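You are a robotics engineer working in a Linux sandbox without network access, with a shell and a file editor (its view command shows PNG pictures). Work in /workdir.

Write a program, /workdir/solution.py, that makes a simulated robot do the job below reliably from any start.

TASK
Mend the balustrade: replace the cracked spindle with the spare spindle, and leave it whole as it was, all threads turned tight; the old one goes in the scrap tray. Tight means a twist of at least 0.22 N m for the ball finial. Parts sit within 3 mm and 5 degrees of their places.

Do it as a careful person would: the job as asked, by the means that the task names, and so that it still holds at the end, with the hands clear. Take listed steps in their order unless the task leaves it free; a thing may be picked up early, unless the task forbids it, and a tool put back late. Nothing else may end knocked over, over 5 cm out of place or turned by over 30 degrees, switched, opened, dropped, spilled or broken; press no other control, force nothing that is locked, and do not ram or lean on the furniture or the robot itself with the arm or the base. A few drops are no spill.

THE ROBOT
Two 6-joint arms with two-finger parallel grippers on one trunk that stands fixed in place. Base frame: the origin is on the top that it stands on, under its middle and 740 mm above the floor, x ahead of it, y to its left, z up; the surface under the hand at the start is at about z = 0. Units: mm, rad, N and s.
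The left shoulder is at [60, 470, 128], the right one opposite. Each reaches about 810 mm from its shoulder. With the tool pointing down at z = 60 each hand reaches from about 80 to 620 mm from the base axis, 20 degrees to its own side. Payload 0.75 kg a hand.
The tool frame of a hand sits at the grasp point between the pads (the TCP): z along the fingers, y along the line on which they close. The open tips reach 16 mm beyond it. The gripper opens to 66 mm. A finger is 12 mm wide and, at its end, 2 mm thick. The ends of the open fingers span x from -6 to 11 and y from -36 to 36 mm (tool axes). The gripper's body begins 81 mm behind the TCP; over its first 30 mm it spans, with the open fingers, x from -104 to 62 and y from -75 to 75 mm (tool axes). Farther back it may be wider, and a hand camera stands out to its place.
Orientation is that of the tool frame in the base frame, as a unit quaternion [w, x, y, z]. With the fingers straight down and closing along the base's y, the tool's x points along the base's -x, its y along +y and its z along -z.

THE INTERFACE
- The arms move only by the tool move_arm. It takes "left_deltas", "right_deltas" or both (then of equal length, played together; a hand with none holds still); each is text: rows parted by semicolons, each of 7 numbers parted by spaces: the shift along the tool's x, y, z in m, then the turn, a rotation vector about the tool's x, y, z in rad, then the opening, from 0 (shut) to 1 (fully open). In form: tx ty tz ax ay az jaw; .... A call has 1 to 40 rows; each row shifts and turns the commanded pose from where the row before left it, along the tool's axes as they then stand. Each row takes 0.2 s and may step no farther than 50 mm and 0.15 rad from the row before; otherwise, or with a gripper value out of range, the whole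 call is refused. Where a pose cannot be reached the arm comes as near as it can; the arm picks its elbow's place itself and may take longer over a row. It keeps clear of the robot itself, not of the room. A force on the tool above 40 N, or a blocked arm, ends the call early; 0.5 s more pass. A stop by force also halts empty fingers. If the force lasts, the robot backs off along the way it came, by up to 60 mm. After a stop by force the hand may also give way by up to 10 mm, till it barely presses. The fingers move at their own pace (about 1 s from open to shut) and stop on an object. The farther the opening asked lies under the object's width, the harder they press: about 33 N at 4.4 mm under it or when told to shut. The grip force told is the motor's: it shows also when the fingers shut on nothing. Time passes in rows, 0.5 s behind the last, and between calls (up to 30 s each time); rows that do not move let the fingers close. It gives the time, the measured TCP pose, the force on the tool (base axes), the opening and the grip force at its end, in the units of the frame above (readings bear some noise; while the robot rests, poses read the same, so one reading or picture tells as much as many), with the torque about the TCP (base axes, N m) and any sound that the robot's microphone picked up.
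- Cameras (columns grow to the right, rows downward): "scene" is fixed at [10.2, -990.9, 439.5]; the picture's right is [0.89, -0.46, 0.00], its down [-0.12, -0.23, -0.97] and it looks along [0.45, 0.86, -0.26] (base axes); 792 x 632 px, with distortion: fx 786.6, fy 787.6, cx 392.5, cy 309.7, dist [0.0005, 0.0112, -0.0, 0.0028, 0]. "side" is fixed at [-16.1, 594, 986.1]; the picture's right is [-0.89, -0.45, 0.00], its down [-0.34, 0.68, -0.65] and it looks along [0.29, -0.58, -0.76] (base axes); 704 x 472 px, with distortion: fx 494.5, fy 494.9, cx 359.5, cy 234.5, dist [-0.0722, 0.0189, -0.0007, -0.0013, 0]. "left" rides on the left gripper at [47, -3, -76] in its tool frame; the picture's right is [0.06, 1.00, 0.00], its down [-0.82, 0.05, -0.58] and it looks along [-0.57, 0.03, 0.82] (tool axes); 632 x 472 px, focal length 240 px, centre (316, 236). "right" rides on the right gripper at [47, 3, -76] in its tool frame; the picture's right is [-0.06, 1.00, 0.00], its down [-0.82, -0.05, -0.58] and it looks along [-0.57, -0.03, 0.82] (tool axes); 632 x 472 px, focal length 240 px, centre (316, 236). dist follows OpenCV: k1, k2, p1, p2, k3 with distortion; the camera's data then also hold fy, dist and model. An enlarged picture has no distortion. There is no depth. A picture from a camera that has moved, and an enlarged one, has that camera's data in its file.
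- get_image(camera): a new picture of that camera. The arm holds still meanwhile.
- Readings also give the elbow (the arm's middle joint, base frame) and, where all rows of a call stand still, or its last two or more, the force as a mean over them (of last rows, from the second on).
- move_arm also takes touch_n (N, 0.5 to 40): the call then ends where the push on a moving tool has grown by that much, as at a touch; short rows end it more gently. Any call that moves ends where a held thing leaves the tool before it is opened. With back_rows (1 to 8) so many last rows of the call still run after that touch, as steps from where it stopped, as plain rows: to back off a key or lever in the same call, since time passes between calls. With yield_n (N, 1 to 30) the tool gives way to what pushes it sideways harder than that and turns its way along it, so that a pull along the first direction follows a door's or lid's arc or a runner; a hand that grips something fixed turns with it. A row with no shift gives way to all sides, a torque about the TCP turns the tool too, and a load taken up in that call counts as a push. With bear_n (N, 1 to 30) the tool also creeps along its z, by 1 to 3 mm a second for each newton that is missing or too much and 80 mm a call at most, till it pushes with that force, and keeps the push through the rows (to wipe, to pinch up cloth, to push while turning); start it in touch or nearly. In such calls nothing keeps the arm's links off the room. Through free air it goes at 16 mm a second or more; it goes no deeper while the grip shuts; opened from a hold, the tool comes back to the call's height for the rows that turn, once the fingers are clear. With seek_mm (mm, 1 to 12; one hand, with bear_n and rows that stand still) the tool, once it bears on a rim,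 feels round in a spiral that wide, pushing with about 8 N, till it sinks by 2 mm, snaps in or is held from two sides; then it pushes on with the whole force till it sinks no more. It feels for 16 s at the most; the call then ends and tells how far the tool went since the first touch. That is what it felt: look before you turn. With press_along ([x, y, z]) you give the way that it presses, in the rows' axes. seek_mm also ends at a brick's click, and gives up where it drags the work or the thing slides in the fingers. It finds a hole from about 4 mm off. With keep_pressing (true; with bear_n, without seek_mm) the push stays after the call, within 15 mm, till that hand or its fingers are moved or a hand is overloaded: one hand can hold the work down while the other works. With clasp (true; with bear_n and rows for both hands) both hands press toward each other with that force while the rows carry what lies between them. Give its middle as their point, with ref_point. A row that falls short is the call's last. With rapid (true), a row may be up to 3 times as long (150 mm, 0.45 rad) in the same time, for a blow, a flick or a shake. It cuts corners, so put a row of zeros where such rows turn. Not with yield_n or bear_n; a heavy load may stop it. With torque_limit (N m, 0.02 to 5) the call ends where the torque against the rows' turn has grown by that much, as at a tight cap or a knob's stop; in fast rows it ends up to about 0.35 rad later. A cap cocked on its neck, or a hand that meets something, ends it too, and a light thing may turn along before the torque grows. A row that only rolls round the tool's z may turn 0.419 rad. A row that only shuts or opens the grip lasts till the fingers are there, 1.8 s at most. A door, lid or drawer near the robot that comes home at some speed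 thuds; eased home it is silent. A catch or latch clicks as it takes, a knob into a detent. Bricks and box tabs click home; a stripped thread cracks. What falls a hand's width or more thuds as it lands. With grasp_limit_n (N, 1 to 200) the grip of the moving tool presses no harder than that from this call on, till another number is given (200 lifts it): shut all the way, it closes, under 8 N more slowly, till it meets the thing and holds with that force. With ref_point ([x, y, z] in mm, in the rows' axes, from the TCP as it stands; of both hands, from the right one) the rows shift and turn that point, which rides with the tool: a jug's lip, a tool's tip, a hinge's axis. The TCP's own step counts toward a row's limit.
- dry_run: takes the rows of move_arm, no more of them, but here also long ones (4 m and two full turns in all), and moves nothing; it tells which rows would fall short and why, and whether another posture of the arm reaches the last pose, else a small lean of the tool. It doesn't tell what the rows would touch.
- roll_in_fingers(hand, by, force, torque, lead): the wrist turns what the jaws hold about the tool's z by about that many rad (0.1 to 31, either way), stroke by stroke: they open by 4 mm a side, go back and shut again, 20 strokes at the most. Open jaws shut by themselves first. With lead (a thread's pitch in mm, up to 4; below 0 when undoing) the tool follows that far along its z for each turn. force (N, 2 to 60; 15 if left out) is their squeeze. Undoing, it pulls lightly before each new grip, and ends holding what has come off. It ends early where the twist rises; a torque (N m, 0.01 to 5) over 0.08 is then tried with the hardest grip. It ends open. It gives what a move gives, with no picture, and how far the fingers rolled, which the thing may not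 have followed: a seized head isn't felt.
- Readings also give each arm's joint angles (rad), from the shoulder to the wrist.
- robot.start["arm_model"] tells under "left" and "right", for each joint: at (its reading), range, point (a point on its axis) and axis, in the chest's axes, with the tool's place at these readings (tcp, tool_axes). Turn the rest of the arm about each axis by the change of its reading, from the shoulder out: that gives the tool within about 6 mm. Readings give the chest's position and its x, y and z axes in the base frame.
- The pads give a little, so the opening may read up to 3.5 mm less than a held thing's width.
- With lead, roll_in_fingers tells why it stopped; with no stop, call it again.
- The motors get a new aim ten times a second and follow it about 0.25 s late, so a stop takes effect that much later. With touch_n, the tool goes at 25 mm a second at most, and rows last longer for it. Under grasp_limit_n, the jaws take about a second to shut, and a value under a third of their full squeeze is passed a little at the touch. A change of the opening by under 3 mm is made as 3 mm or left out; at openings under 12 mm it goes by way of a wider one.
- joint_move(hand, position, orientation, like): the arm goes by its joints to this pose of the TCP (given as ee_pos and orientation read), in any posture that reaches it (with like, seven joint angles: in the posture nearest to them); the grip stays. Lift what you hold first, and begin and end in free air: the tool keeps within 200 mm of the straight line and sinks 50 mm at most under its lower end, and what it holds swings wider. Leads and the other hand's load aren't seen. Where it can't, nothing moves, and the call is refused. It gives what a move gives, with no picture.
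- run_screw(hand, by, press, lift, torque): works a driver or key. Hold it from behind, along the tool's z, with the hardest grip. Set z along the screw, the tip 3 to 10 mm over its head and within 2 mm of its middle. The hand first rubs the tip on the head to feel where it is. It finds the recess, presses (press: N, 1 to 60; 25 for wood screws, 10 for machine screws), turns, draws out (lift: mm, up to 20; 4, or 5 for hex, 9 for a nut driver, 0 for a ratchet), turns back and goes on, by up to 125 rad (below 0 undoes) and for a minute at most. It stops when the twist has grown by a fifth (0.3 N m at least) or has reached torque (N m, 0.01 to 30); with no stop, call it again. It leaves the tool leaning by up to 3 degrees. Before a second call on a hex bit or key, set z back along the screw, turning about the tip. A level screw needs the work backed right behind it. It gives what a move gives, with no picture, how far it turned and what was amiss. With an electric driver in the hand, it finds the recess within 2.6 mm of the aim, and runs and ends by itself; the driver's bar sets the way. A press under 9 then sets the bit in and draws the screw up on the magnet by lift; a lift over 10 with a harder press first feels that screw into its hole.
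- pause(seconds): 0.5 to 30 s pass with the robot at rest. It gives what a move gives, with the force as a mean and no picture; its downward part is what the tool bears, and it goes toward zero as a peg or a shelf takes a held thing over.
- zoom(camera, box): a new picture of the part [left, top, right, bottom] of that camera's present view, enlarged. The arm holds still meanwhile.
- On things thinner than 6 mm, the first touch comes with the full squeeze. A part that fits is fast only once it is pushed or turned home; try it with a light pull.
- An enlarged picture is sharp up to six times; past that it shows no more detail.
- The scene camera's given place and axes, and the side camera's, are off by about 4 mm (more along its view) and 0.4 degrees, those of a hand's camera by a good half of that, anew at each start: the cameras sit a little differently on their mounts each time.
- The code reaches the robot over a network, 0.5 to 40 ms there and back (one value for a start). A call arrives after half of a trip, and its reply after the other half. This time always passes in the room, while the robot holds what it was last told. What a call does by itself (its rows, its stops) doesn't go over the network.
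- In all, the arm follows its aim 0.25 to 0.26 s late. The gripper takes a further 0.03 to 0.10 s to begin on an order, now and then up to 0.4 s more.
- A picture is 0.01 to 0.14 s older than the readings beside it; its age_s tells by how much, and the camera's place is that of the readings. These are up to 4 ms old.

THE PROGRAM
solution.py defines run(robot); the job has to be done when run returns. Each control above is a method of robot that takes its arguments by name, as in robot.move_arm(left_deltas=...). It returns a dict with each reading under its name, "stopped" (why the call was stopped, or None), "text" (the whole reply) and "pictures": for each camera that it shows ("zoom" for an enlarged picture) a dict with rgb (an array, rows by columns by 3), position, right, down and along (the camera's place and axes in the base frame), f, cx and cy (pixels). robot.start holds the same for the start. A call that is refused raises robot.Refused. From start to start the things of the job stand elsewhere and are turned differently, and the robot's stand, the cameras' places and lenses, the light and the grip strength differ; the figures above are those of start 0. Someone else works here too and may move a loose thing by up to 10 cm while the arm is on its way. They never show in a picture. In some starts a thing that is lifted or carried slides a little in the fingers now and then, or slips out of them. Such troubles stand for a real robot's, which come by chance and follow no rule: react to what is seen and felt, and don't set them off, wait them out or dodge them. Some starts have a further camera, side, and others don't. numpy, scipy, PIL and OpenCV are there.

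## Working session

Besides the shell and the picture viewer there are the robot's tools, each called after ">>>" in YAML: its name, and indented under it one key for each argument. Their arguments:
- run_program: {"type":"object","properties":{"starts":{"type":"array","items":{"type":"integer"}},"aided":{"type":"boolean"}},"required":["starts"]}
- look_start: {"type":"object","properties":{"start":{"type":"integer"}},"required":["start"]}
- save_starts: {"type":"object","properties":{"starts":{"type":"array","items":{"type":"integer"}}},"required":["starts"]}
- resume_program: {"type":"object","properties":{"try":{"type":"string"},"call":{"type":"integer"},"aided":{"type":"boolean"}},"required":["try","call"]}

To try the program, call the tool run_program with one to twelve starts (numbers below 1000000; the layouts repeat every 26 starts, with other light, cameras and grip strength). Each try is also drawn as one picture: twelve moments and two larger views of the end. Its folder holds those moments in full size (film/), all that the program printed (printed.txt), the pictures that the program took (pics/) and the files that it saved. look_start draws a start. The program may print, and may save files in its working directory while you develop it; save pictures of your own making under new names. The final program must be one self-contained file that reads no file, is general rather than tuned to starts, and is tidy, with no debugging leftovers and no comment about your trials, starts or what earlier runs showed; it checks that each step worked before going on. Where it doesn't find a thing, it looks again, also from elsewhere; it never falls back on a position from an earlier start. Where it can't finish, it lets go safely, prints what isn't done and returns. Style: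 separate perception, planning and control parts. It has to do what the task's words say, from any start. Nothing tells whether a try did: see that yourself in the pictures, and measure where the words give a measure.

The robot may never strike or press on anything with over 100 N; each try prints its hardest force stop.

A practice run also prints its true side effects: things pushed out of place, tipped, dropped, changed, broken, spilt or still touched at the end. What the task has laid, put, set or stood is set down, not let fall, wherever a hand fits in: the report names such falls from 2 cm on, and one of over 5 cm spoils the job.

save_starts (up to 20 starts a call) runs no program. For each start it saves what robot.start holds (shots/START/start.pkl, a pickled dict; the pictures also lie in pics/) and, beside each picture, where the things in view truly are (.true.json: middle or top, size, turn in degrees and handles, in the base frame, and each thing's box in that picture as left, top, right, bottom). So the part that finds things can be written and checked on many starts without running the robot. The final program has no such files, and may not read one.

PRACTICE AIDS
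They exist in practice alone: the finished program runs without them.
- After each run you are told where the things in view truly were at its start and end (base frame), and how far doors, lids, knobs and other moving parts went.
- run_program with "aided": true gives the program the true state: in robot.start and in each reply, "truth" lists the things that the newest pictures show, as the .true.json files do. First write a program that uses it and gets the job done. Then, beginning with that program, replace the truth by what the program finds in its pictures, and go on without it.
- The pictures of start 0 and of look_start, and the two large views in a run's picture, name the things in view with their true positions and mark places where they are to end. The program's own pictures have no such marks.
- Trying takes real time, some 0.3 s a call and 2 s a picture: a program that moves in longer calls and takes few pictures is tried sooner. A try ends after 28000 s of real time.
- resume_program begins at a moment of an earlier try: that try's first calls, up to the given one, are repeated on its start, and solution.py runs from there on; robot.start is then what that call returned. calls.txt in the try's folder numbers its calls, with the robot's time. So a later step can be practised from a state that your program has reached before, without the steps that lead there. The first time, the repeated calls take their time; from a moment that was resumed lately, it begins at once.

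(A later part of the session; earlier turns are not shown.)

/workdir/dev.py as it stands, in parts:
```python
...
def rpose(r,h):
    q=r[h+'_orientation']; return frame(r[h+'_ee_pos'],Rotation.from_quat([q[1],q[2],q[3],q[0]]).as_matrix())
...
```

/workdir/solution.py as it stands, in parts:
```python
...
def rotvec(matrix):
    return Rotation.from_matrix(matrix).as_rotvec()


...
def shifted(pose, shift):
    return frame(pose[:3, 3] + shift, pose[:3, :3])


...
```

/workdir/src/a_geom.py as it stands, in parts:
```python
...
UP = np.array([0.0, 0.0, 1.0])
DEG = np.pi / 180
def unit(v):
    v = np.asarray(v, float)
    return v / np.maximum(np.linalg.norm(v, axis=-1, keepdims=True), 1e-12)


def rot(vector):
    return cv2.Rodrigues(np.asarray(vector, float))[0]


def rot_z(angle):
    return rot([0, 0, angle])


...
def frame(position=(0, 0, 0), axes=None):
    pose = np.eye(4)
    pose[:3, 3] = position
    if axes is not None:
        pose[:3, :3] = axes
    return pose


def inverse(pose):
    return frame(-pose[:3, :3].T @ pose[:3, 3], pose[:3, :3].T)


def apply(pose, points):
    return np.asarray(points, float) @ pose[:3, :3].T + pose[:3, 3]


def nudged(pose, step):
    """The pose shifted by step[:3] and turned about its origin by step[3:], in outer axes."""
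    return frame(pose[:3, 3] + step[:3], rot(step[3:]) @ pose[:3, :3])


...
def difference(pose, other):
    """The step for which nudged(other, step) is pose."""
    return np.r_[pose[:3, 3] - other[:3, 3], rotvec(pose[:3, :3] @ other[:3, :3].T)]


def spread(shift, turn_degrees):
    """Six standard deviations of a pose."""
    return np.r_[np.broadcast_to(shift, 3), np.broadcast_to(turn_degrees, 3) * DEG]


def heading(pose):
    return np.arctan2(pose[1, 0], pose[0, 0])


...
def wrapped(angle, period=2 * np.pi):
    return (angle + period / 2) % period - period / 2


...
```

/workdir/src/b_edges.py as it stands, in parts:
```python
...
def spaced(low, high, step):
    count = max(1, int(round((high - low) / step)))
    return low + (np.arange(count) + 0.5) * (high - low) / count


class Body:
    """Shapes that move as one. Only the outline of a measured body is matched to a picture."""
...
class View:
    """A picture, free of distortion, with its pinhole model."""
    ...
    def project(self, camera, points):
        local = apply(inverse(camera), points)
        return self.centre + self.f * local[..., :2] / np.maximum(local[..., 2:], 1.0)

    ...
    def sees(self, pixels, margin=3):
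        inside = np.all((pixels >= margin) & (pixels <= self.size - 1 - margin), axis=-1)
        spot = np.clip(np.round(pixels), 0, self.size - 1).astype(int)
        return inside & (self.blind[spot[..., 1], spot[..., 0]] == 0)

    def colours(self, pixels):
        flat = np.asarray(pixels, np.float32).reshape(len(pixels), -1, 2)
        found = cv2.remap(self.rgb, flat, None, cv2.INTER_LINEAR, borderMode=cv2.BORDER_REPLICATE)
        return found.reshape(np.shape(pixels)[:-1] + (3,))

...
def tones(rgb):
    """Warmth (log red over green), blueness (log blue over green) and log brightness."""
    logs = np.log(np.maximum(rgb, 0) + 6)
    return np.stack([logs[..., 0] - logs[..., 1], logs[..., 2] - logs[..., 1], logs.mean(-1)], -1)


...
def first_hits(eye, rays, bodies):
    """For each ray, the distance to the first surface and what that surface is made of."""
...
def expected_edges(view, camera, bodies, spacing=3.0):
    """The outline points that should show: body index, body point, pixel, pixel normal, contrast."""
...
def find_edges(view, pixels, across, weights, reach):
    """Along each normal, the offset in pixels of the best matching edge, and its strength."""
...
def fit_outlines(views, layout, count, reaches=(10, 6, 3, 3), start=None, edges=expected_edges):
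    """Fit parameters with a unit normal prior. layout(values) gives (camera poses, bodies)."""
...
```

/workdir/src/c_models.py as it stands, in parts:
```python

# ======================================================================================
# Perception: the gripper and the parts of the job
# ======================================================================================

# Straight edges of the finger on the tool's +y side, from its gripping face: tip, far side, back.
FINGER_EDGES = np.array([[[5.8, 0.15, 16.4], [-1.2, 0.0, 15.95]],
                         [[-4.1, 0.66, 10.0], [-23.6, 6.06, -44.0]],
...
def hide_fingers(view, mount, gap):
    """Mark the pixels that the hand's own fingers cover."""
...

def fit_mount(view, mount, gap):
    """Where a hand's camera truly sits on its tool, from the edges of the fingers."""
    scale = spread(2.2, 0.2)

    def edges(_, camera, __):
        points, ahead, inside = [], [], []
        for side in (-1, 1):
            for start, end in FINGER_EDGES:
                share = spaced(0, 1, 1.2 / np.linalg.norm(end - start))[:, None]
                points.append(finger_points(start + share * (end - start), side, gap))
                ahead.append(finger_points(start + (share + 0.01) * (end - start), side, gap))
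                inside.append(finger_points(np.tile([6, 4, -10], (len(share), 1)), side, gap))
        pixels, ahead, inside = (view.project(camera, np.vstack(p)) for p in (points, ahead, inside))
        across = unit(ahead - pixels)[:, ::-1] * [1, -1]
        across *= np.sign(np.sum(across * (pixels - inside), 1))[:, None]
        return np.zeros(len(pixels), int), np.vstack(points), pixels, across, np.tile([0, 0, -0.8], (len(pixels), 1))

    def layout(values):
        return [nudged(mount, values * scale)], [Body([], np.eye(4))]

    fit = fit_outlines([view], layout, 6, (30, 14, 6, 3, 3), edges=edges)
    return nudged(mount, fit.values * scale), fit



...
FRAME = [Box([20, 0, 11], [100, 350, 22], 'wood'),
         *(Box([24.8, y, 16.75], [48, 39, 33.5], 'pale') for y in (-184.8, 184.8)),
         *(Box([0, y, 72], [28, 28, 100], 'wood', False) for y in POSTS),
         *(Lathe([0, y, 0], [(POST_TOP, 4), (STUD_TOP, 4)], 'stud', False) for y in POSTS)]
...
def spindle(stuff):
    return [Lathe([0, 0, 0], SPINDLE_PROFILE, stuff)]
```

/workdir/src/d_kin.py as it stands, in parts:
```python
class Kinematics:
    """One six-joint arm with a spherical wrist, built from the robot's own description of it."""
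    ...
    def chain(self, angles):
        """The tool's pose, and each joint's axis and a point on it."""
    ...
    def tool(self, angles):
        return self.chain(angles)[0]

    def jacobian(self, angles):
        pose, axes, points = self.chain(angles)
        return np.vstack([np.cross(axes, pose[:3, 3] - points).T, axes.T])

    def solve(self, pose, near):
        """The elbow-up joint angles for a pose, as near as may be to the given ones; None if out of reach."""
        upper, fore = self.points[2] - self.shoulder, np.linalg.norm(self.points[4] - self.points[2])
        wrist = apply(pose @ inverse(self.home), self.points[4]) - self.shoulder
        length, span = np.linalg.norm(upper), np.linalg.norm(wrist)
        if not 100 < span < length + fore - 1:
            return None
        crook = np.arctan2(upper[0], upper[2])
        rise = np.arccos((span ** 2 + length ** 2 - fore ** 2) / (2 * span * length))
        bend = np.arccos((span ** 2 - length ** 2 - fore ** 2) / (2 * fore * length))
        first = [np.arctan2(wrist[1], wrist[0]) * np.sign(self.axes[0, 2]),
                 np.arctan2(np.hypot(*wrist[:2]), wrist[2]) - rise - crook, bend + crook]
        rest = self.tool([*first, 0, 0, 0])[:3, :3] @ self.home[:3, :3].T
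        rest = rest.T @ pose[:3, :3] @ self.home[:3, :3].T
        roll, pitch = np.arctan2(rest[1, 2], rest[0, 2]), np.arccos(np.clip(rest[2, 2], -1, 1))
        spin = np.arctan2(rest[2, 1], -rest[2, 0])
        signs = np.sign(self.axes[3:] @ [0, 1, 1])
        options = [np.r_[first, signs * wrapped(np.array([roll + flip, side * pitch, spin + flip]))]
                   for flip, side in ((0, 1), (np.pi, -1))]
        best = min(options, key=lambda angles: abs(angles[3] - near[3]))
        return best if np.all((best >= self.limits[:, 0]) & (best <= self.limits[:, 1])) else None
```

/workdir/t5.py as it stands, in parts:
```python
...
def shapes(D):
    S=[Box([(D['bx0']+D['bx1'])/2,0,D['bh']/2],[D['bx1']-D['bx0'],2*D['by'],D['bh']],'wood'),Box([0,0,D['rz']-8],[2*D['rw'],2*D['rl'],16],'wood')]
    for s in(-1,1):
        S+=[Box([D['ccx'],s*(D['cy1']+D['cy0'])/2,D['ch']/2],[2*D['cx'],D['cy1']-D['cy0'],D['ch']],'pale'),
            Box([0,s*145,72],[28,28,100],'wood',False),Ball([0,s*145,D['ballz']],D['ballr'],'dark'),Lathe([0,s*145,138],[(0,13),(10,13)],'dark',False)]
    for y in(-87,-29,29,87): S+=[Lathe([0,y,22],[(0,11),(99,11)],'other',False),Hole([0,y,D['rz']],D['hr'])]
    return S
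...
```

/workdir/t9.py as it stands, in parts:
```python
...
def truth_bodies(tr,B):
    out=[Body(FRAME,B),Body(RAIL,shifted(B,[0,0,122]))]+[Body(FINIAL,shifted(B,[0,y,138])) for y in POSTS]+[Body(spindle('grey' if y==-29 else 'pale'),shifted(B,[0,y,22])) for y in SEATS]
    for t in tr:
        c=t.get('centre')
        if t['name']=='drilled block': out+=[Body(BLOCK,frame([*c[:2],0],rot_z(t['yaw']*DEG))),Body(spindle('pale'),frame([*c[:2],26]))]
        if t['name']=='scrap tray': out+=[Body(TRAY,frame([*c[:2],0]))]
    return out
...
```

View /workdir/pics/a.png

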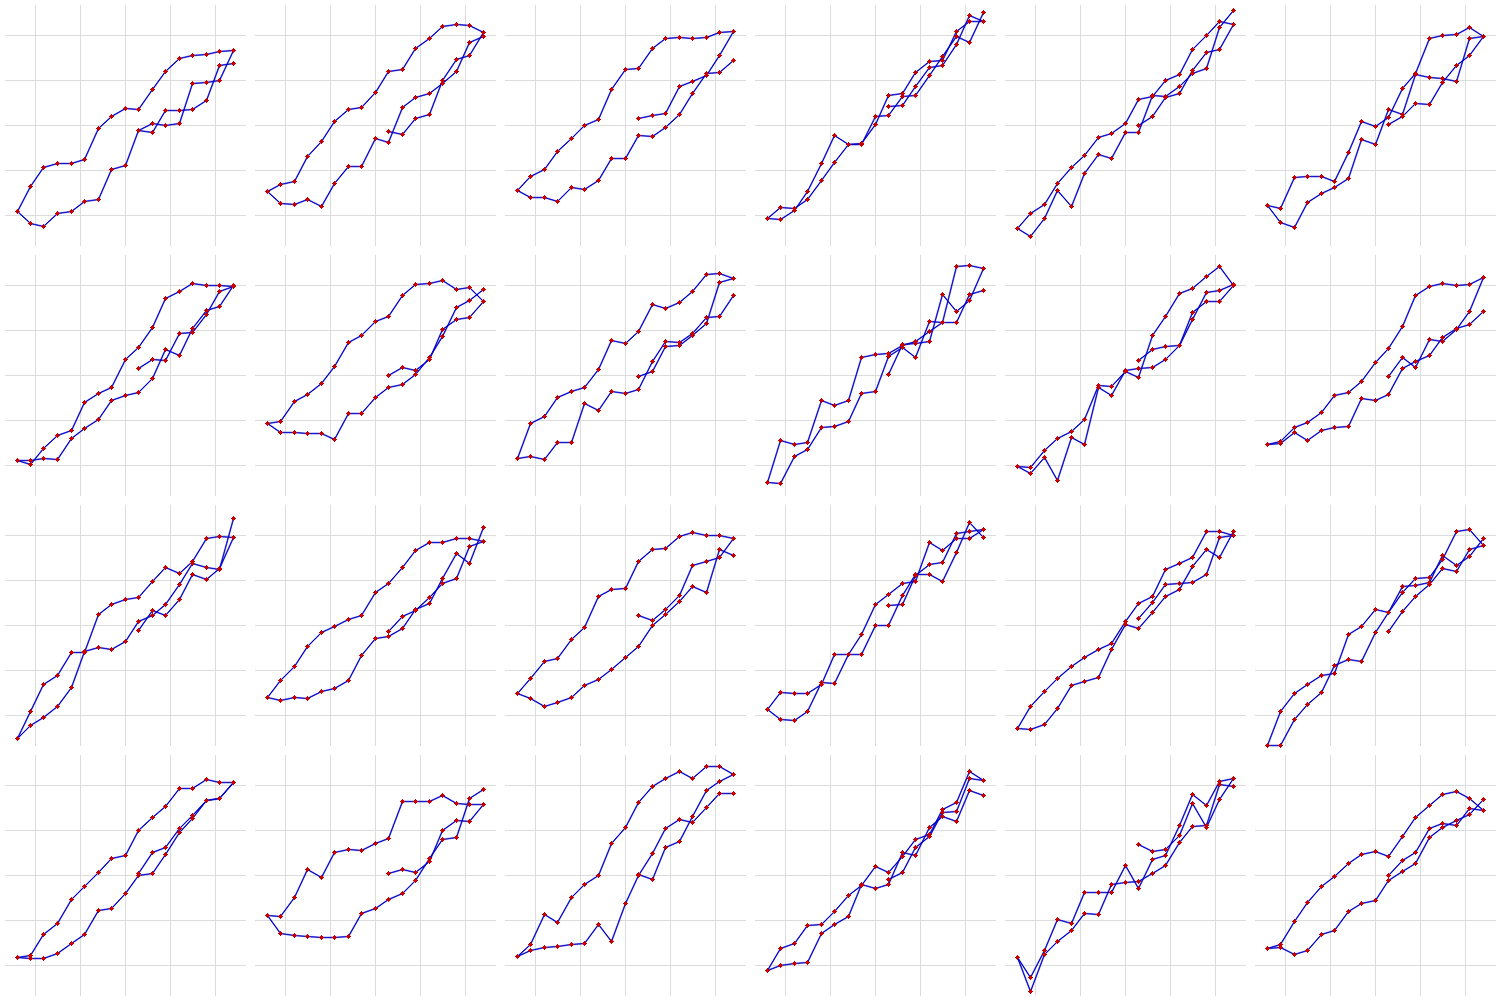

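```bash
cd /workdir && git init -q 2>/dev/null; mv src/d_kin.py src/f_kin.py && python3 - <<'E'
s=open('src/f_kin.py').read()
s='''

# ======================================================================================
# Planning: the arm's kinematics and its true pose
# ======================================================================================
'''+s.rstrip('\n')+'''


class Calibration:
    """Where an arm's tool truly is in the work frame, learnt from the hand's pictures.

    The unknowns are the robot's place in the work frame, the joints' offsets, their sag and the tool's seat."""
    SPREAD = np.r_[spread((60, 60, 3), (0.3, 0.3, 8)), 0.015, 0.02, 0.02, 0.04, 0.04, 0.04, 0.004, 0.006, 0.02,
                   spread(0.8, 0.3)]
    MISFIT = spread(0.4, 0.13)
    SAGGING = [1, 2, 4]

    def __init__(self, kinematics, place):
        self.kinematics, self.place, self.samples = kinematics, place, []
        self.values, self.covariance = np.zeros(len(self.SPREAD)), np.diag(self.SPREAD ** 2)

    def model(self, reading):
        """The true pose for a reading, and its slopes with respect to the unknowns."""
        angles = self.kinematics.solve(reading, strict=False)
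        nominal, axes, points = self.kinematics.chain(angles)
        loads = np.cross(apply(nominal, [-5, 0, -120]) - points, -UP)
        levers = np.eye(6)[:, self.SAGGING] * np.sum(loads * axes, 1)[self.SAGGING] / [70, 100, 100]
        levers -= np.eye(6)[:, self.SAGGING] * [5.5, 3, 0]
        bent = angles + self.values[6:12] + levers @ self.values[12:15]
        place = nudged(self.place, self.values[:6])
        pose = place @ self.kinematics.tool(bent) @ inverse(nominal) @ reading @ nudged(np.eye(4), self.values[15:])
        carried = np.eye(6)
        carried[:3, 3:] = np.cross(np.eye(3), pose[:3, 3] - place[:3, 3]).T
        joints = np.kron(np.eye(2), place[:3, :3]) @ self.kinematics.jacobian(bent)
        return pose, np.c_[carried, joints, joints @ levers, np.kron(np.eye(2), pose[:3, :3])]

    def true(self, reading):
        return self.model(reading)[0]

    def doubt(self, reading):
        slopes = self.model(reading)[1]
        return slopes @ self.covariance @ slopes.T

    def base(self):
        """The robot's base frame in the work frame."""
        return nudged(self.place, self.values[:6])

    def aim(self, pose):
        """The reading at which the tool truly has this pose."""
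        reading = inverse(self.base()) @ pose
        for _ in range(4):
            reading = reading @ inverse(self.true(reading)) @ pose
        return reading

    def learn(self, reading, pose, covariance):
        self.samples.append((reading, pose, np.linalg.inv(covariance + np.diag(self.MISFIT ** 2))))
        for sweep in range(3):
            information, pull = np.diag(self.SPREAD ** -2), -self.values / self.SPREAD ** 2
            for reading, pose, weight in self.samples:
                expected, slopes = self.model(reading)
                miss = difference(pose, expected)
                weight = weight / (1 + (miss @ weight @ miss / 30 if sweep else 0))
                information, pull = information + slopes.T @ weight @ slopes, pull + slopes.T @ weight @ miss
            self.covariance = np.linalg.inv(information)
            self.values = self.values + self.covariance @ pull
'''
s=s.replace('''    def solve(self, pose, near):
        """The elbow-up joint angles for a pose, as near as may be to the given ones; None if out of reach."""''','''    def solve(self, pose, strict=True):
        """The elbow-up joint angles for a pose. If strict, None where the arm would be near its limits."""''')
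s=s.replace('''        if not 100 < span < length + fore - 1:
            return None
''','''        if strict and not 150 < span < length + fore - 14:
            return None
        span = np.clip(span, 50, length + fore - 0.1)
''')
s=s.replace('''        best = min(options, key=lambda angles: abs(angles[3] - near[3]))
        return best if np.all((best >= self.limits[:, 0]) & (best <= self.limits[:, 1])) else None''','''        best = min(options, key=lambda angles: abs(angles[3]))
        inside = np.all((best > self.limits[:, 0] + 0.06) & (best < self.limits[:, 1] - 0.06))
        return best if inside or not strict else None''')
open('src/f_kin.py','w').write(s)
E
cat > src/d_search.py <<'E'


# ======================================================================================
# Perception: finding things by their colour
# ======================================================================================

# Tones relative to the table's: (mean, spread).
STUFF_TONES = {'table': ((0, 0, 0), (0.05, 0.05, 0.35)),
               'wood': ((0.72, -0.34, -0.08), (0.06, 0.09, 0.3)),
               'dark': ((0.6, -0.25, -0.62), (0.06, 0.1, 0.22)),
               'pale': ((0.44, -0.29, 0.08), (0.05, 0.05, 0.22)),
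               'grey': ((0.38, -0.12, -0.35), (0.05, 0.05, 0.25)),
               'red': ((1.1, -0.14, -0.3), (0.17, 0.07, 0.35))}


def table_tone(sights):
    """The commonest tone on the level in front of the robot; the cameras are given in its base frame."""
    spots = np.mgrid[80:450:6, -450:450:6, 0:1].reshape(3, -1).T
    found = []
    for view, camera in sights:
        pixels = view.project(camera, spots)
        found.append(tones(view.colours(pixels[view.sees(pixels)])))
    found = np.vstack(found)
    counts, *bins = np.histogram2d(found[:, 0], found[:, 1], 40, [(-1, 1), (-1, 1)])
    peak = [edges[k] + 0.025 for edges, k in zip(bins, np.unravel_index(counts.argmax(), counts.shape))]
    return np.median(found[np.linalg.norm(found[:, :2] - peak, axis=1) < 0.12], 0)


class Sight:
    """A view with its camera's pose in the work frame."""

    def __init__(self, view, camera, table):
        self.view, self.camera = view, camera
        self.tones, self.maps = tones(cv2.GaussianBlur(view.rgb, (0, 0), 0.8)) - table, {}

    def likeness(self, stuff, points):
        """At each point, from -1 (something else shows there) over 0 (out of view) to 1 (this stuff shows)."""
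        if stuff not in self.maps:
            mean, width = STUFF_TONES[stuff]
            square = np.sum(((self.tones - mean) / width) ** 2, -1)
            self.maps[stuff] = np.pad(np.where(self.view.blind, 0, 2 / (1 + (square / 8) ** 2) - 1), 1)
        spot = np.clip(self.view.project(self.camera, points) + 1.5, 0, self.view.size + 1).astype(int)
        return self.maps[stuff][spot[..., 1], spot[..., 0]]


def top_samples(shapes, rest):
    """Points on the top of a resting thing, and on the table around it, by stuff."""
    hull = apply(rest, np.vstack([shape.hull() for shape in shapes]))
    low, high = hull.min(0), hull.max(0)
    margin = 6 + 0.12 * min(high[:2] - low[:2])
    step = np.sqrt(np.prod(high[:2] - low[:2] + 2 * margin) / 260)
    grid = np.array([[x, y, 0] for x in spaced(low[0] - margin, high[0] + margin, step)
                     for y in spaced(low[1] - margin, high[1] + margin, step)])
    eye = 1e4 * UP
    rays = unit(grid - eye)
    depth, stuff = first_hits(eye, rays, [Body(shapes, rest)])
    points = np.where(np.isfinite(depth)[:, None], eye + rays * np.minimum(depth, 1e5)[:, None], grid)
    return {name: points[stuff == name] for name in set(stuff) if name in STUFF_TONES}, step


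def search(sights, shapes, centre, radius, turns, rest=np.eye(4), count=3):
    """The likeliest places of a thing resting on the table, as (score up to 1, pose)."""
    samples, step = top_samples(shapes, rest)
    step = max(step, radius / 50)
    across = spaced(-radius, radius, step)
    places = np.array([[x, y, 0] for x in across for y in across if np.hypot(x, y) <= radius]) + [*centre[:2], 0]
    inner = sum(len(points) for name, points in samples.items() if name != 'table')
    scores = np.zeros((len(turns), len(places)))
    for k, turn in enumerate(turns):
        for sight in sights:
            score = sum(sight.likeness(name, places[:, None] + points @ rot_z(turn).T).sum(1)
                        * (0.35 / len(points) if name == 'table' else 0.65 / inner) for name, points in samples.items())
            scores[k] = np.maximum(scores[k], score)
    found = []
    for _ in range(count):
        k, n = np.unravel_index(scores.argmax(), scores.shape)
        found.append((scores[k, n], frame(places[n], rot_z(turns[k])) @ rest))
        alike = np.abs(wrapped(np.asarray(turns) - turns[k])) < 0.4
        scores[np.ix_(alike, np.linalg.norm(places - places[n], axis=1) < 2.5 * step)] = -1
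    return found


def refine(sights, body, others, spreads, reaches=(8, 5, 3, 3), pivot=np.eye(4)):
    """Fit one body's pose to the sights. It may move by the spreads along and about the axes of the pivot."""
    occluders = [Body(other.shapes, other.pose, False) for other in others]
    hinge = frame(apply(body.pose, pivot[:3, 3]), pivot[:3, :3])
    free = np.diag(spreads)[:, np.asarray(spreads) > 0]

    def placed(values):
        return hinge @ nudged(np.eye(4), free @ values) @ inverse(hinge) @ body.pose

    def layout(values):
        return [sight.camera for sight in sights], [Body(body.shapes, placed(values)), *occluders]

    fit = fit_outlines([sight.view for sight in sights], layout, free.shape[1], reaches)
    return placed(fit.values), fit


def locate_tool(view, mount, tool, doubt, bodies):
    """The tool's pose in the work frame from the bodies that are in place, with its covariance and the fit."""
    root = np.linalg.cholesky(2 * doubt + np.diag(spread(1.0, 0.3) ** 2))
    blur = view.f * (np.linalg.norm(root[:3]) / 250 + np.linalg.norm(root[3:]))
    reaches = [reach for reach in (40, 25, 15, 8) if reach < 2.5 * blur] + [5, 3, 3]
    fit = fit_outlines([view], lambda values: ([nudged(tool, root @ values) @ mount], bodies), 6, reaches)
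    return nudged(tool, root @ fit.values), root @ fit.covariance @ root.T, fit
E
python3 - <<'E'
s=open('/workdir/src/c_models.py').read()
s=s.replace('''def fit_mount(view, mount, gap):
    """Where a hand's camera truly sits on its tool, from the edges of the fingers."""''','''def fit_mount(views, mount, gap):
    """Where a hand's camera truly sits on its tool, from the edges of the fingers."""''')
s=s.replace("def edges(_, camera, __):","def edges(view, camera, _):")
s=s.replace("return [nudged(mount, values * scale)], [Body([], np.eye(4))]","return [nudged(mount, values * scale)] * len(views), [Body([], np.eye(4))]")
s=s.replace("fit = fit_outlines([view], layout","fit = fit_outlines(views, layout")
s=s.replace("# Straight edges of the finger","""CAMERA_MOUNTS = {'left': frame((47.4, -2.8, -76.7), rot((-0.4904, -0.4618, 1.4594))),
                 'right': frame((47.1, 2.9, -76.5), rot((-0.4691, -0.4979, 1.5748)))}
# Straight edges of the finger""")
open('/workdir/src/c_models.py','w').write(s)
E
cat > t10.py <<'E'
from t9 import *
ims=[]
for s in (1,3,9,12):
    log,_,st=pickle.load(open(f'runs/005_start{s}/log.pkl','rb'))
    for h in('right','left'):
        F=[f for f in fits if f[0]==s and f[1]==h]; L=[(r,p) for hh,r,p in log if hh==h]; L=[l for i,l in enumerate(L) if i not in(1,2,3)]
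        K=Kinematics(st['arm_model'][h],frame([0,0,128])); V=[View(p) for r,p in L]
        mt,f=fit_mount(V[:3],CAMERA_MOUNTS[h],66)
        for v in V: hide_fingers(v,mt,66)
        tt=table_tone([(v,rpose(r,h)@mt) for v,(r,p) in zip(V[:3],L)])
        t=time.time(); S=Sight(V[3],rpose(L[3][0],h)@mt,tt); whole=[sh for sh in FRAME]+[Box([0,0,130],[32,336,16],'wood')]
        c=search([S],whole,[270,0],300,np.arange(48)*7.5*DEG); B=F[0][5]
        print(s,h,B[:2,3],[(round(a,2),np.round(P[:2,3]),round(heading(P)/DEG)) for a,P in c],round(time.time()-t,2))
        cal=Calibration(K,inverse(c[0][1])); bodies=truth_bodies([],np.eye(4)); out=[]
        for i in [3]+[k for k in range(len(V)) if k!=3]:
            R=rpose(L[i][0],h); T0=cal.true(R); t=time.time(); T,C,f=locate_tool(V[i],mt,T0,cal.doubt(R),bodies)
            if f.share>0.45: cal.learn(R,T,C)
            d=difference(T,T0); out.append('%.2f %.1f/%.1f'%(f.share,np.linalg.norm(d[:3]),np.linalg.norm(d[3:])/DEG))
        print('    ',' | '.join(out),round(time.time()-t,2)); print('    ',inverse(cal.base())[:3,3],cal.values[6:]*1000*np.r_[[1]*9,[.001]*3,[1]*3],np.abs(difference(cal.true(cal.aim(T)),T)).max())
E
python3 t10.py
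```

```text
1 right [ 235. -100.] [(np.float64(0.58), array([ 255., -108.]), 0), (np.float64(0.38), array([ 255., -154.]), 0), (np.float64(0.35), array([255., -62.]), 0)] 0.63
     0.77 17.8/3.3 | 0.87 1.2/0.2 | 0.89 0.5/0.1 | 0.95 0.4/0.1 | 0.95 0.4/0.2 | 0.80 0.6/0.2 | 0.93 0.4/0.3 | 0.83 0.7/0.1 | 0.86 0.8/0.3 | 0.90 1.1/0.1 | 0.81 0.3/0.1 | 0.67 0.4/0.2 | 0.87 0.6/0.1 0.07
     [226.07 -95.13  -1.85] [ -1.06   1.67   3.41  55.92  13.47 -14.68   0.05   5.17  -7.37   0.04  -0.06   0.07  -0.86   1.12  -0.25] 1.7517969354230445e-05
1 left [ 235. -100.] [(np.float64(0.5), array([ 224., -108.]), 0), (np.float64(0.34), array([224., -62.]), 0), (np.float64(0.34), array([ 224., -154.]), 0)] 0.66
     0.90 12.8/3.9 | 0.90 0.9/0.3 | 0.89 0.6/0.2 | 0.93 0.4/0.1 | 0.88 0.4/0.1 | 0.91 0.5/0.1 | 0.90 0.8/0.2 | 0.94 0.7/0.1 | 0.93 0.2/0.1 | 0.90 0.1/0.2 0.07
     [245.85 -92.31   0.83] [  0.75   4.03  -0.52 -65.33   6.12  -4.22   0.07   2.46  -1.22   0.14   0.03   0.13  -0.23   2.94   0.07] 2.608728550512751e-05
3 right [285.   0.] [(np.float64(0.37), array([285.,   0.]), 0), (np.float64(0.26), array([316.,   0.]), 180), (np.float64(0.2), array([285.,  46.]), 0)] 0.63
     0.78 2.6/2.3 | 0.89 1.6/0.2 | 0.89 0.6/0.1 | 0.94 0.2/0.1 | 0.92 0.4/0.1 | 0.77 0.3/0.1 | 0.93 0.4/0.2 | 0.87 1.0/0.3 | 0.87 0.8/0.2 | 0.80 0.9/0.1 | 0.63 0.6/0.2 | 0.90 0.2/0.1 0.06
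     [292.44  -5.52   0.7 ] [  0.43   1.75  -4.84 -39.73   6.75  -3.05   0.39   5.66 -10.67  -0.22  -0.08   0.21  -0.09   2.71  -0.05] 1.214378073655098e-06
3 left [285.   0.] [(np.float64(0.6), array([270.,   0.]), 0), (np.float64(0.41), array([270., -46.]), 0), (np.float64(0.39), array([270.,  46.]), 0)] 0.63
     0.92 13.4/3.1 | 0.92 1.1/0.2 | 0.92 0.4/0.0 | 0.92 0.3/0.1 | 0.95 0.4/0.2 | 0.93 1.3/0.1 | 0.91 0.5/0.3 | 0.81 0.1/0.1 | 0.91 1.0/0.2 | 0.94 0.4/0.0 | 0.96 0.2/0.2 | 0.90 0.6/0.1 0.06
     [294.6    7.01   0.39] [  0.88   1.94   1.58 -51.01 -16.11  28.87   0.56   4.45  -9.09  -0.07  -0.01   0.17   1.2    3.16  -0.5 ] 9.28296140045859e-06
9 right [285. -50.] [(np.float64(0.39), array([285., -62.]), 0), (np.float64(0.24), array([316., -62.]), 180), (np.float64(0.24), array([ 285., -108.]), 0)] 0.66
     0.80 7.8/3.5 | 0.88 1.2/0.5 | 0.92 0.8/0.2 | 0.93 0.3/0.1 | 0.89 0.7/0.2 | 0.80 2.2/0.0 | 0.94 0.6/0.2 | 0.85 0.6/0.3 | 0.87 0.7/0.1 | 0.91 0.3/0.1 | 0.79 1.1/0.2 | 0.62 1.1/0.2 | 0.87 0.4/0.1 0.07
     [289.68 -50.61  -0.77] [  0.23  -1.35  -0.54   7.06 -21.36  53.61   0.27   4.66  -7.14   0.06  -0.03   0.05  -1.14   3.64   0.92] 3.404138047358174e-05
9 left [285. -50.] [(np.float64(0.38), array([301., -46.]), 0), (np.float64(0.25), array([301., -92.]), 0), (np.float64(0.25), array([332., -46.]), 180)] 0.67
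     0.93 17.0/2.3 | 0.93 0.9/0.2 | 0.93 0.5/0.2 | 0.95 0.6/0.1 | 0.95 0.5/0.2 | 0.93 1.9/0.1 | 0.93 0.3/0.2 | 0.89 1.6/0.1 | 0.96 0.1/0.2 | 0.97 0.3/0.1 | 0.94 0.3/0.2 0.07
     [282.33 -51.12   0.2 ] [ -0.57   3.9   -5.17  11.26  15.51 -36.13   0.08   3.94  -7.65  -0.05  -0.02   0.23   0.45   2.2    0.62] 2.078752125100891e-06
12 right [285. -50.] [(np.float64(0.36), array([285., -46.]), 0), (np.float64(0.35), array([332., -46.]), 180), (np.float64(0.23), array([285.,   0.]), 0)] 0.65
     0.78 4.1/2.9 | 0.89 1.0/0.2 | 0.89 0.6/0.0 | 0.94 0.7/0.1 | 0.92 0.2/0.2 | 0.79 0.8/0.1 | 0.94 0.5/0.2 | 0.87 0.9/0.1 | 0.86 0.2/0.1 | 0.86 0.9/0.2 | 0.81 0.6/0.1 | 0.68 0.2/0.1 | 0.91 0.3/0.1 0.07
     [273.22 -47.82  -1.  ] [-0.41 -4.88  9.85 22.43 30.54 19.36  0.03  4.75 -9.29  0.08  0.07  0.13 -1.89  1.5   0.33] 4.8278259896505915e-06
12 left [285. -50.] [(np.float64(0.34), array([285., -77.]), 0), (np.float64(0.18), array([ 516., -169.]), 30), (np.float64(0.17), array([316., -77.]), 180)] 0.62
     0.90 15.9/4.0 | 0.92 1.3/0.3 | 0.93 1.0/0.1 | 0.94 0.9/0.0 | 0.92 0.2/0.2 | 0.93 0.7/0.1 | 0.89 1.0/0.2 | 0.88 1.4/0.2 | 0.93 0.6/0.2 | 0.91 0.4/0.1 | 0.93 0.5/0.1 0.06
     [276.47 -49.85   0.9 ] [-0.25  0.67 -7.17 -9.48 69.99 27.74 -0.14  2.19 -7.08  0.01  0.05  0.07  1.3   3.   -0.48] 3.915802227538734e-05
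```

```bash
cd /workdir && python3 - <<'E'
s=open('src/f_kin.py').read()
s=s.replace("0.04, 0.04, 0.04, 0.004, 0.006, 0.02,","0.04, 0.04, 0.04, 0.001, 0.003, 0.008,")
s=s.replace("SAGGING = [1, 2, 4]","SAGGING, USUAL_SAG = [1, 2, 4], np.array([0.0, 0.004, -0.007])")
s=s.replace("levers @ self.values[12:15]","levers @ (self.USUAL_SAG + self.values[12:15])")
open('src/f_kin.py','w').write(s)
E
cat > src/g_plan.py <<'E'


# ======================================================================================
# Planning: poses of the hand and free room on the table
# ======================================================================================


def hand_pose(position, facing, lean=0.0):
    """Fingers down, the camera looking along the heading `facing` and the fingers leaning that way too."""
    return frame(position, rot_z(facing) @ rot([0, -lean, 0]) @ np.diag([-1.0, 1.0, -1.0]))


def raised(pose, height):
    return shifted(pose, UP * max(height - pose[2, 3], 0))
E
cat > src/h_arm.py <<'E'


# ======================================================================================
# Control
# ======================================================================================


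class Trouble(Exception):
    """A step did not work."""


class Arm:
    """Moves one hand to true poses in the work frame, in spite of its joints' friction."""
    FRICTION = np.array([3.0, 5.0, 5.0, 1.0, 1.0, 3.5]) * 1e-3
    FULL_GAP = 66.0

    def __init__(self, robot, side):
        self.robot, self.side, self.sign = robot, side, 1 if side == 'left' else -1
        chest = frame(robot.start['chest position'], np.array(robot.start['chest axes']).T)
        self.kinematics = Kinematics(robot.start['arm_model'][side], chest)
        self.calibration = Calibration(self.kinematics, np.eye(4))
        self.lead, self.opening = np.zeros(6), self.FULL_GAP
        self.note(robot.start)

    def note(self, reply):
        w, *xyz = reply[f'{self.side}_orientation']
        self.reading = frame(reply[f'{self.side}_ee_pos'], Rotation.from_quat([*xyz, w]).as_matrix())
        self.gap = reply[f'{self.side}_finger_gap']
        self.stopped = reply['stopped']
        return reply

    @property
    def pose(self):
        return self.calibration.true(self.reading)

    def reaches(self, *poses):
        return all(self.kinematics.solve(self.calibration.aim(pose)) is not None for pose in poses)

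    def between(self, start, end, pace):
        """Readings along a straight line, turning the way that the wrist allows."""
        roll = self.kinematics.solve(end, False)[5] - self.kinematics.solve(start, False)[5]
        roll *= np.sign(self.kinematics.axes[5] @ self.kinematics.home[:3, 2])
        swing = rotvec(end[:3, :3] @ rot_z(-roll) @ start[:3, :3].T)
        shift = end[:3, 3] - start[:3, 3]
        turn = np.linalg.norm(swing + roll * start[:3, 2]) + 0.3 * np.linalg.norm(swing)
        count = int(np.ceil(max(np.linalg.norm(shift) / pace, turn / 0.11, 1e-6)))
        return [frame(start[:3, 3] + share * shift, rot(share * swing) @ start[:3, :3] @ rot_z(share * roll))
                for share in np.arange(1, count + 1) / count]

    def command(self, reading):
        """What the motors are told while the arm stands at this reading, the joints trailing by their lead."""
        angles = self.kinematics.solve(reading, False)
        return nudged(reading, self.kinematics.jacobian(angles) @ (self.lead * self.FRICTION))

    def row(self, step):
        numbers = [*step[:3, 3] / 1000, *rotvec(step[:3, :3]), self.opening / self.FULL_GAP]
        return ' '.join(f'{number:.6f}' for number in numbers)

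    def play(self, rows, **options):
        for first in range(0, len(rows), 40):
            self.note(self.robot.move_arm(**{f'{self.side}_deltas': '; '.join(rows[first:first + 40])}, **options))
            if self.stopped:
                self.lead = np.zeros(6)
                return False
        return True

    def move(self, *poses, pace=35.0, **options):
        """Go through the poses in straight lines, at `pace` mm a row. False if the move was stopped."""
        rows, last, told = [], self.reading, self.command(self.reading)
        for pose in poses:
            for reading in self.between(last, self.calibration.aim(pose), pace):
                turned = self.kinematics.solve(reading, False) - self.kinematics.solve(last, False)
                self.lead = np.clip(self.lead + turned / 0.0025, -1, 1)
                rows.append(self.row(inverse(told) @ self.command(reading)))
                last, told = reading, self.command(reading)
        return self.play(rows + [self.row(np.eye(4))] * (len(rows) > 2), **options)

    def miss(self, pose):
        """How far the tool is from a pose, in mm and degrees."""
        step = difference(pose, self.pose)
        return np.linalg.norm(step[:3]), np.linalg.norm(step[3:]) / DEG

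    def settle(self, pose, within=(1.2, 0.6), tries=6):
        """Correct the tool's pose in free air until it is near enough."""
        for _ in range(tries):
            if np.all(np.less(self.miss(pose), within)) or not self.move(pose, pace=15):
                break
        return np.all(np.less(self.miss(pose), within))

    def travel(self, pose, height, pace=35.0, within=(3.0, 1.5)):
        """Go up to a height, over, and down to the pose."""
        for target in (raised(self.pose, height), raised(pose, height), pose):
            if max(self.miss(target)) > 3:
                if not self.move(target, pace=pace):
                    raise Trouble(f'the {self.side} arm was stopped on its way: {self.stopped}')
                self.settle(target, (8.0, 3.0), 2)
        self.settle(pose, within)

    def set_jaws(self, opening, force=200):
        self.opening = opening
        self.play([self.row(np.eye(4))] * 3, grasp_limit_n=force)

    def roll(self, by, **options):
        reply = self.note(self.robot.roll_in_fingers(hand=self.side, by=by, **options))
        self.lead = np.zeros(6)
        return reply
E
cat > src/i_job.py <<'E'


# ======================================================================================
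# The job
# ======================================================================================

CRUISE = 235.0


class Hand(Arm):
    """An arm with its camera and what it holds."""

    def __init__(self, robot, side):
        super().__init__(robot, side)
        self.mount, self.table = CAMERA_MOUNTS[side], np.zeros(3)
        self.load, self.grip = None, np.eye(4)

    def snap(self):
        view = View(self.robot.get_image(camera=self.side)['pictures'][self.side])
        hide_fingers(view, self.mount, self.gap)
        return view

    def base_pose(self, position, facing):
        return self.calibration.base() @ hand_pose(position, facing)

    def rest(self):
        self.travel(self.base_pose((240, 420 * self.sign, 330), -30 * DEG * self.sign), 215, within=(10, 4))


class Job:
    def __init__(self, robot):
        self.hands = [Hand(robot, side) for side in ('left', 'right')]
        self.frame = Body(FRAME, np.eye(4))
        self.rail = Body(RAIL, frame((0, 0, POST_TOP)))
        self.finials = [Body(FINIAL, frame((0, y, POST_TOP + RAIL_THICKNESS))) for y in POSTS]
        self.spindles = [Body(spindle('pale'), frame((0, y, BASE_TOP)), False) for y in SEATS]
        self.bodies = [self.frame, self.rail, *self.finials, *self.spindles]
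        self.sights = []

    def place_camera(self, hand, view, reading):
        """Find where a picture was taken from, and let the arm learn from it."""
        expected = hand.calibration.true(reading)
        tool, covariance, fit = locate_tool(view, hand.mount, expected, hand.calibration.doubt(reading), self.bodies)
        if fit.share < 0.5 or fit.matched < 60:
            return expected
        hand.calibration.learn(reading, tool, covariance)
        return tool

    def look(self, hand):
        view = hand.snap()
        if hand.load:
            hand.load.pose = hand.pose @ hand.grip
        tool = self.place_camera(hand, view, hand.reading)
        if hand.load:
            hand.load.pose = tool @ hand.grip
        return Sight(view, tool @ hand.mount, hand.table)

    def survey(self, hand):
        """Look all round from above, find the balustrade and tie the arm to it."""
        shots, height = [], max(hand.reading[2, 3], 330)
        for facing in (0, -70, -160, 70):
            hand.travel(hand.base_pose((230, 260 * hand.sign, height), facing * DEG * hand.sign), height, within=(9, 4))
            shots.append((View(hand.robot.get_image(camera=hand.side)['pictures'][hand.side]), hand.reading))
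        hand.mount = fit_mount([view for view, _ in shots], hand.mount, hand.gap)[0]
        for view, _ in shots:
            hide_fingers(view, hand.mount, hand.gap)
        hand.table = table_tone([(view, reading @ hand.mount) for view, reading in shots])
        whole = FRAME + [Box([0, 0, POST_TOP + 8], [32, 336, 16], 'wood')]
        guesses = []
        for k, (view, reading) in enumerate(shots):
            sight = Sight(view, reading @ hand.mount, hand.table)
            guesses += [(score, k, pose) for score, pose in search([sight], whole, (270, 0), 300, np.arange(48) * 7.5 * DEG)]
        fits = []
        for _, k, pose in sorted(guesses, key=lambda guess: -guess[0])[:5]:
            tool = inverse(pose) @ shots[k][1]
            tool, _, fit = locate_tool(shots[k][0], hand.mount, tool, np.diag(spread(10, 2) ** 2), self.bodies)
            fits.append((fit.matched * fit.share, k, tool))
        quality, k, tool = max(fits, key=lambda fit: fit[0])
        if quality < 60:
            raise Trouble('the balustrade was not found')
        place = tool @ inverse(shots[k][1])
        level = frame((0, 0, 0), rot_z(heading(place)))
        level = shifted(level, (tool[:3, 3] - apply(level, shots[k][1][:3, 3])) * [1, 1, 0])
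        hand.calibration = Calibration(hand.kinematics, level)
        hand.calibration.learn(shots[k][1], tool, np.diag(spread(2, 0.5) ** 2))
        for view, reading in shots[k:] + shots[:k]:
            self.place_camera(hand, view, reading)
        return shots

    def unscrew(self, hand, finial):
        ball = apply(finial.pose, UP * BALL_HEIGHT)
        inward = -np.sign(ball[1]) * 90 * DEG
        for turn in (-50, 40, 0):
            hand.travel(hand_pose([*ball[:2], CRUISE], inward + turn * DEG), CRUISE)
            self.look(hand)
        grasp = hand_pose(ball + 3 * UP, inward)
        hand.travel(shifted(grasp, 15 * UP), 0, within=(1.5, 0.8))
        self.look(hand)
        hand.settle(grasp, (0.9, 0.5))
        finial.measured = False
        for _ in range(3):
            reply = hand.roll(-6, force=25, lead=-2)
            self.look(hand)
            if hand.gap < 36:
                break
        hand.opening = 0
        hand.move(shifted(hand.pose, 40 * UP), pace=10)
        self.look(hand)


def run(robot):
    job = Job(robot)
    for hand in job.hands:
        job.survey(hand)
        hand.rest()
    for hand, finial in zip(job.hands, job.finials[::-1]):
        job.unscrew(hand, finial)
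        hand.rest()
E
cat > src/z_debug.py <<'E'


# ---- development only
import pickle, traceback, time as _time
np.set_printoptions(linewidth=220, suppress=True, precision=1)
_LOG = open('log.txt', 'w')
_S = dict(n=0, pics=0, truth=None, B=None, last=None)
def dbg(*a):
    print('[%d]' % _S['n'], *a, file=_LOG, flush=True)
def _f(P):
    return '%s rv%s' % (P[:3, 3], rotvec(P[:3, :3]) / DEG)
def _hp(P):
    return '%s face %.1f tilt %.1f' % (P[:3, 3], np.arctan2(-P[1, 0], -P[0, 0]) / DEG, np.arccos(min(1, -P[2, 2])) / DEG)
class _Proxy:
    def __init__(self, robot):
        self._r, self.start, self.Refused = robot, robot.start, robot.Refused
        if robot.start.get('truth'):
            _S['truth'] = robot.start['truth']
            t = [t for t in _S['truth'] if t['name'] == 'top rail']
            _S['B'] = np.array([*t[0]['centre'][:2], 0]) if t else None
    def __getattr__(self, name):
        def call(**k):
            r = getattr(self._r, name)(**k); _S['n'] += 1
            if r.get('truth'): _S['truth'] = r['truth']
            if 'time_s' in r: _S['last'] = r
            opts = {a: b for a, b in k.items() if 'deltas' not in a}
            lines = [l for l in r['text'].split('\n') if l and not l.startswith(('left', 'right', 'time_s', 'chest', 'truth', 'picture'))]
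            if name not in ('move_arm', 'get_image', 'zoom') or r['stopped'] or set(opts) - {'grasp_limit_n'} or 'sound' in r['text']:
                h = k.get('hand') or ('left' if 'left_deltas' in k else 'right')
                dbg('  CALL', name, opts, 'stopped=', r['stopped'], '|', ' '.join(lines)[:600], '| F', r.get(h + '_ft_force'), 'M', r.get(h + '_moment'), 'gap', r.get(h + '_finger_gap'), r.get(h + '_finger_force'))
            return r
        return call
def _truth(near=None, names=None):
    if _S['truth'] is None or _S['B'] is None: return ''
    T = [(np.array(t['centre']) - _S['B'], t) for t in _S['truth'] if 'centre' in t and (names is None or t['name'] in names)]
    if near is not None: T = sorted(T, key=lambda a: np.linalg.norm(a[0] - near))[:1]
    return '; '.join('%s %s yaw %s tilt %s' % (t['name'], c, t.get('yaw'), t.get('tilt')) for c, t in T)
def _wrap(owner, name, after):
    fn = getattr(owner, name) if owner is not None else globals()[name]
    def w(*a, **k):
        n0 = _S['n']; out = fn(*a, **k); after(out, n0, *a, **k); return out
    if owner is None: globals()[name] = w
    else: setattr(owner, name, w)
def _overlay(view, camera, bodies, tag):
    im = view.rgb.clip(0, 255).astype('u1')[..., ::-1].copy(); im = cv2.resize(im, None, fx=2, fy=2, interpolation=cv2.INTER_CUBIC)
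    try:
        o, l, p, a, w = expected_edges(view, camera, bodies); off, st = find_edges(view, p, a, w, 3)
        for q, f, s in zip(p, off, st):
            c = (0, 255, 0) if s > 0.3 and abs(f) < 1.2 else (0, 0, 255) if s > 0.3 else (255, 0, 255)
            cv2.circle(im, tuple(np.round((q * 2 + .5) * 8).astype(int)), 9, c, -1, cv2.LINE_AA, 3)
    except ValueError: pass
    cv2.imwrite('o%03d_%s.jpg' % (_S['n'], tag), im)
_SIGHTS = []
def _a_locate(out, n0, view, mount, tool, doubt, bodies):
    d = difference(out[0], tool)
    dbg('  locate', _hp(out[0]), 'corr', d[:3], d[3:] / DEG, 'n', out[2].matched, 'share %.2f' % out[2].share)
_wrap(None, 'locate_tool', _a_locate)
def _a_look(out, n0, job, hand, *a, **k):
    _overlay(out.view, out.camera, job.bodies, 'look')
    _SIGHTS.append((_S['n'], hand.side, out.view.rgb.astype('u1'), out.view.f, out.view.centre, out.camera, hand.mount, hand.gap, hand.table, _S['truth']))
_wrap(Job, 'look', _a_look)
def _a_refine(out, n0, sights, body, others, *a, **k):
    d = difference(out[0], body.pose); c = np.vstack([s.hull() for s in body.shapes]); c = apply(out[0], (c.min(0) + c.max(0)) / 2)
    dbg('  refine', body.shapes[0].stuff, _f(out[0]), 'corr', d[:3], d[3:] / DEG, 'n', out[1].matched, 'share %.2f' % out[1].share, '| mid', c, _truth(c))
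    _overlay(sights[0].view, sights[0].camera, [Body(body.shapes, out[0])] + [Body(o.shapes, o.pose, False) for o in others], 'fit_' + body.shapes[0].stuff)
_wrap(None, 'refine', _a_refine)
def _a_search(out, n0, sights, shapes, *a, **k):
    dbg('  search', shapes[0].stuff, ['%.2f %s %.0f' % (s, P[:2, 3], heading(P) / DEG) for s, P in out])
_wrap(None, 'search', _a_search)
def _a_settle(out, n0, arm, pose, *a, **k):
    if _S['n'] - n0 > 2 or not out: dbg('  settle', arm.side, _hp(pose), 'calls', _S['n'] - n0, 'miss', np.round(arm.miss(pose), 1), out)
_wrap(Arm, 'settle', _a_settle)
_wrap(Arm, 'roll', lambda out, n0, arm, *a, **k: dbg('  rolled', _hp(arm.pose), _truth(arm.pose[:3, 3], ['ball finial'])))
_wrap(Arm, 'set_jaws', lambda out, n0, arm, *a, **k: dbg('  jaws', a, k, 'gap', arm.gap, _hp(arm.pose)))
def _trace(cls, names):
    for name in names:
        def make(fn, name):
            def w(*a, **k):
                dbg('>>', name, [getattr(x, 'side', '') for x in a[1:2]])
                try: return fn(*a, **k)
                except Trouble as e: dbg('TROUBLE in', name, e); raise
            return w
        setattr(cls, name, make(getattr(cls, name), name))
_trace(Job, [n for n, v in vars(Job).items() if callable(v) and not n.startswith('_') and n not in ('look', 'place_camera', 'others', 'measure')])
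_run = run
def run(robot):
    try: _run(_Proxy(robot))
    except Exception:
        dbg(traceback.format_exc()); print(traceback.format_exc()[-600:])
    dbg('END', _truth())
    pickle.dump(_SIGHTS, open('sights.pkl', 'wb'))
E
cat > build.sh <<'E'
#!/bin/bash
cd /workdir
if [ "$1" = final ]; then cat src/[a-y]_*.py > solution.py; else cat src/[a-z]_*.py > solution.py; fi
python3 -c "exec(compile(open('solution.py').read().split('# ---- development')[0],'s','exec'))" && wc -l solution.py
E
chmod +x build.sh; ./build.sh
```

```text
1063 solution.py
```

>>> run_program:
  starts: [0]
  aided: true

```text
start 0: the program ran to its end; ended at 164 s after 42 calls; force stops 1, the hardest at 47 N; side effects: gallery ball0 is still touched; picture: runs/007_start0/film.png
truly, at the start (base frame, mm): spindle middle [285.0, -13.0, 71.0], turned -90.0 degrees; spindle middle [285.0, -71.0, 71.0], turned -90.0 degrees; spare spindle middle [375.0, -353.0, 75.0], turned -71.0 degrees; spindle middle [285.0, -187.0, 71.0], turned -90.0 degrees; top rail middle [285.0, -100.0, 130.0], turned -90.0 degrees; ball finial middle [285.0, 45.0, 159.0], turned -90.0 degrees; ball finial middle [285.0, -245.0, 159.0], turned -90.0 degrees; cracked spindle middle [285.0, -129.0, 71.0], turned -90.0 degrees; gallery scrap top [285.0, 245.0, 4.0], turned -90.0 degrees; drilled block middle [375.0, -353.0, 13.0], turned -71.0 degrees; scrap tray middle [285.0, 245.0, 18.0], turned -90.0 degrees; leaflet middle [616.0, -407.0, 133.0], turned -102.0 degrees
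truly, at the end (base frame, mm): spindle middle [285.0, -13.0, 71.0], turned -90.0 degrees; spindle middle [285.0, -71.0, 71.0], turned -90.0 degrees; spare spindle middle [375.0, -353.0, 75.0], turned -71.0 degrees; spindle middle [285.0, -187.0, 71.0], turned -90.0 degrees; top rail middle [285.0, -100.0, 130.0], turned -90.0 degrees; ball finial middle [285.0, 45.0, 163.0], turned -141.0 degrees; ball finial middle [285.0, -245.0, 159.0], turned -90.0 degrees; cracked spindle middle [285.0, -129.0, 71.0], turned -90.0 degrees; gallery scrap top [285.0, 245.0, 4.0], turned -90.0 degrees; scrap tray middle [285.0, 245.0, 18.0], turned -90.0 degrees; drilled block middle [375.0, -353.0, 13.0], turned -71.0 degrees; leaflet middle [616.0, -407.0, 133.0], turned -102.0 degrees
~~~~~~~^^
  File "solution.py", line 881, in rest
    self.travel(self.base_pose((240, 420 * self.sign, 330), -30 * DEG * self.sign), 215, within=(10, 4))
    ~~~~~~~~~~~^^^^^^^^^^^^^^^^^^^^^^^^^^^^^^^^^^^^^^^^^^^^^^^^^^^^^^^^^^^^^^^^^^^^^^^^^^^^^^^^^^^^^^^^^
  File "solution.py", line 843, in travel
    raise Trouble(f'the {self.side} arm was stopped on its way: {self.stopped}')
<run_path>.Trouble: the left arm was stopped on its way: stopped in row 2 (left hand): the force on the tool passed its limit at 47 N (the readings are from after the stop); the commanded pose is now the measured one
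```

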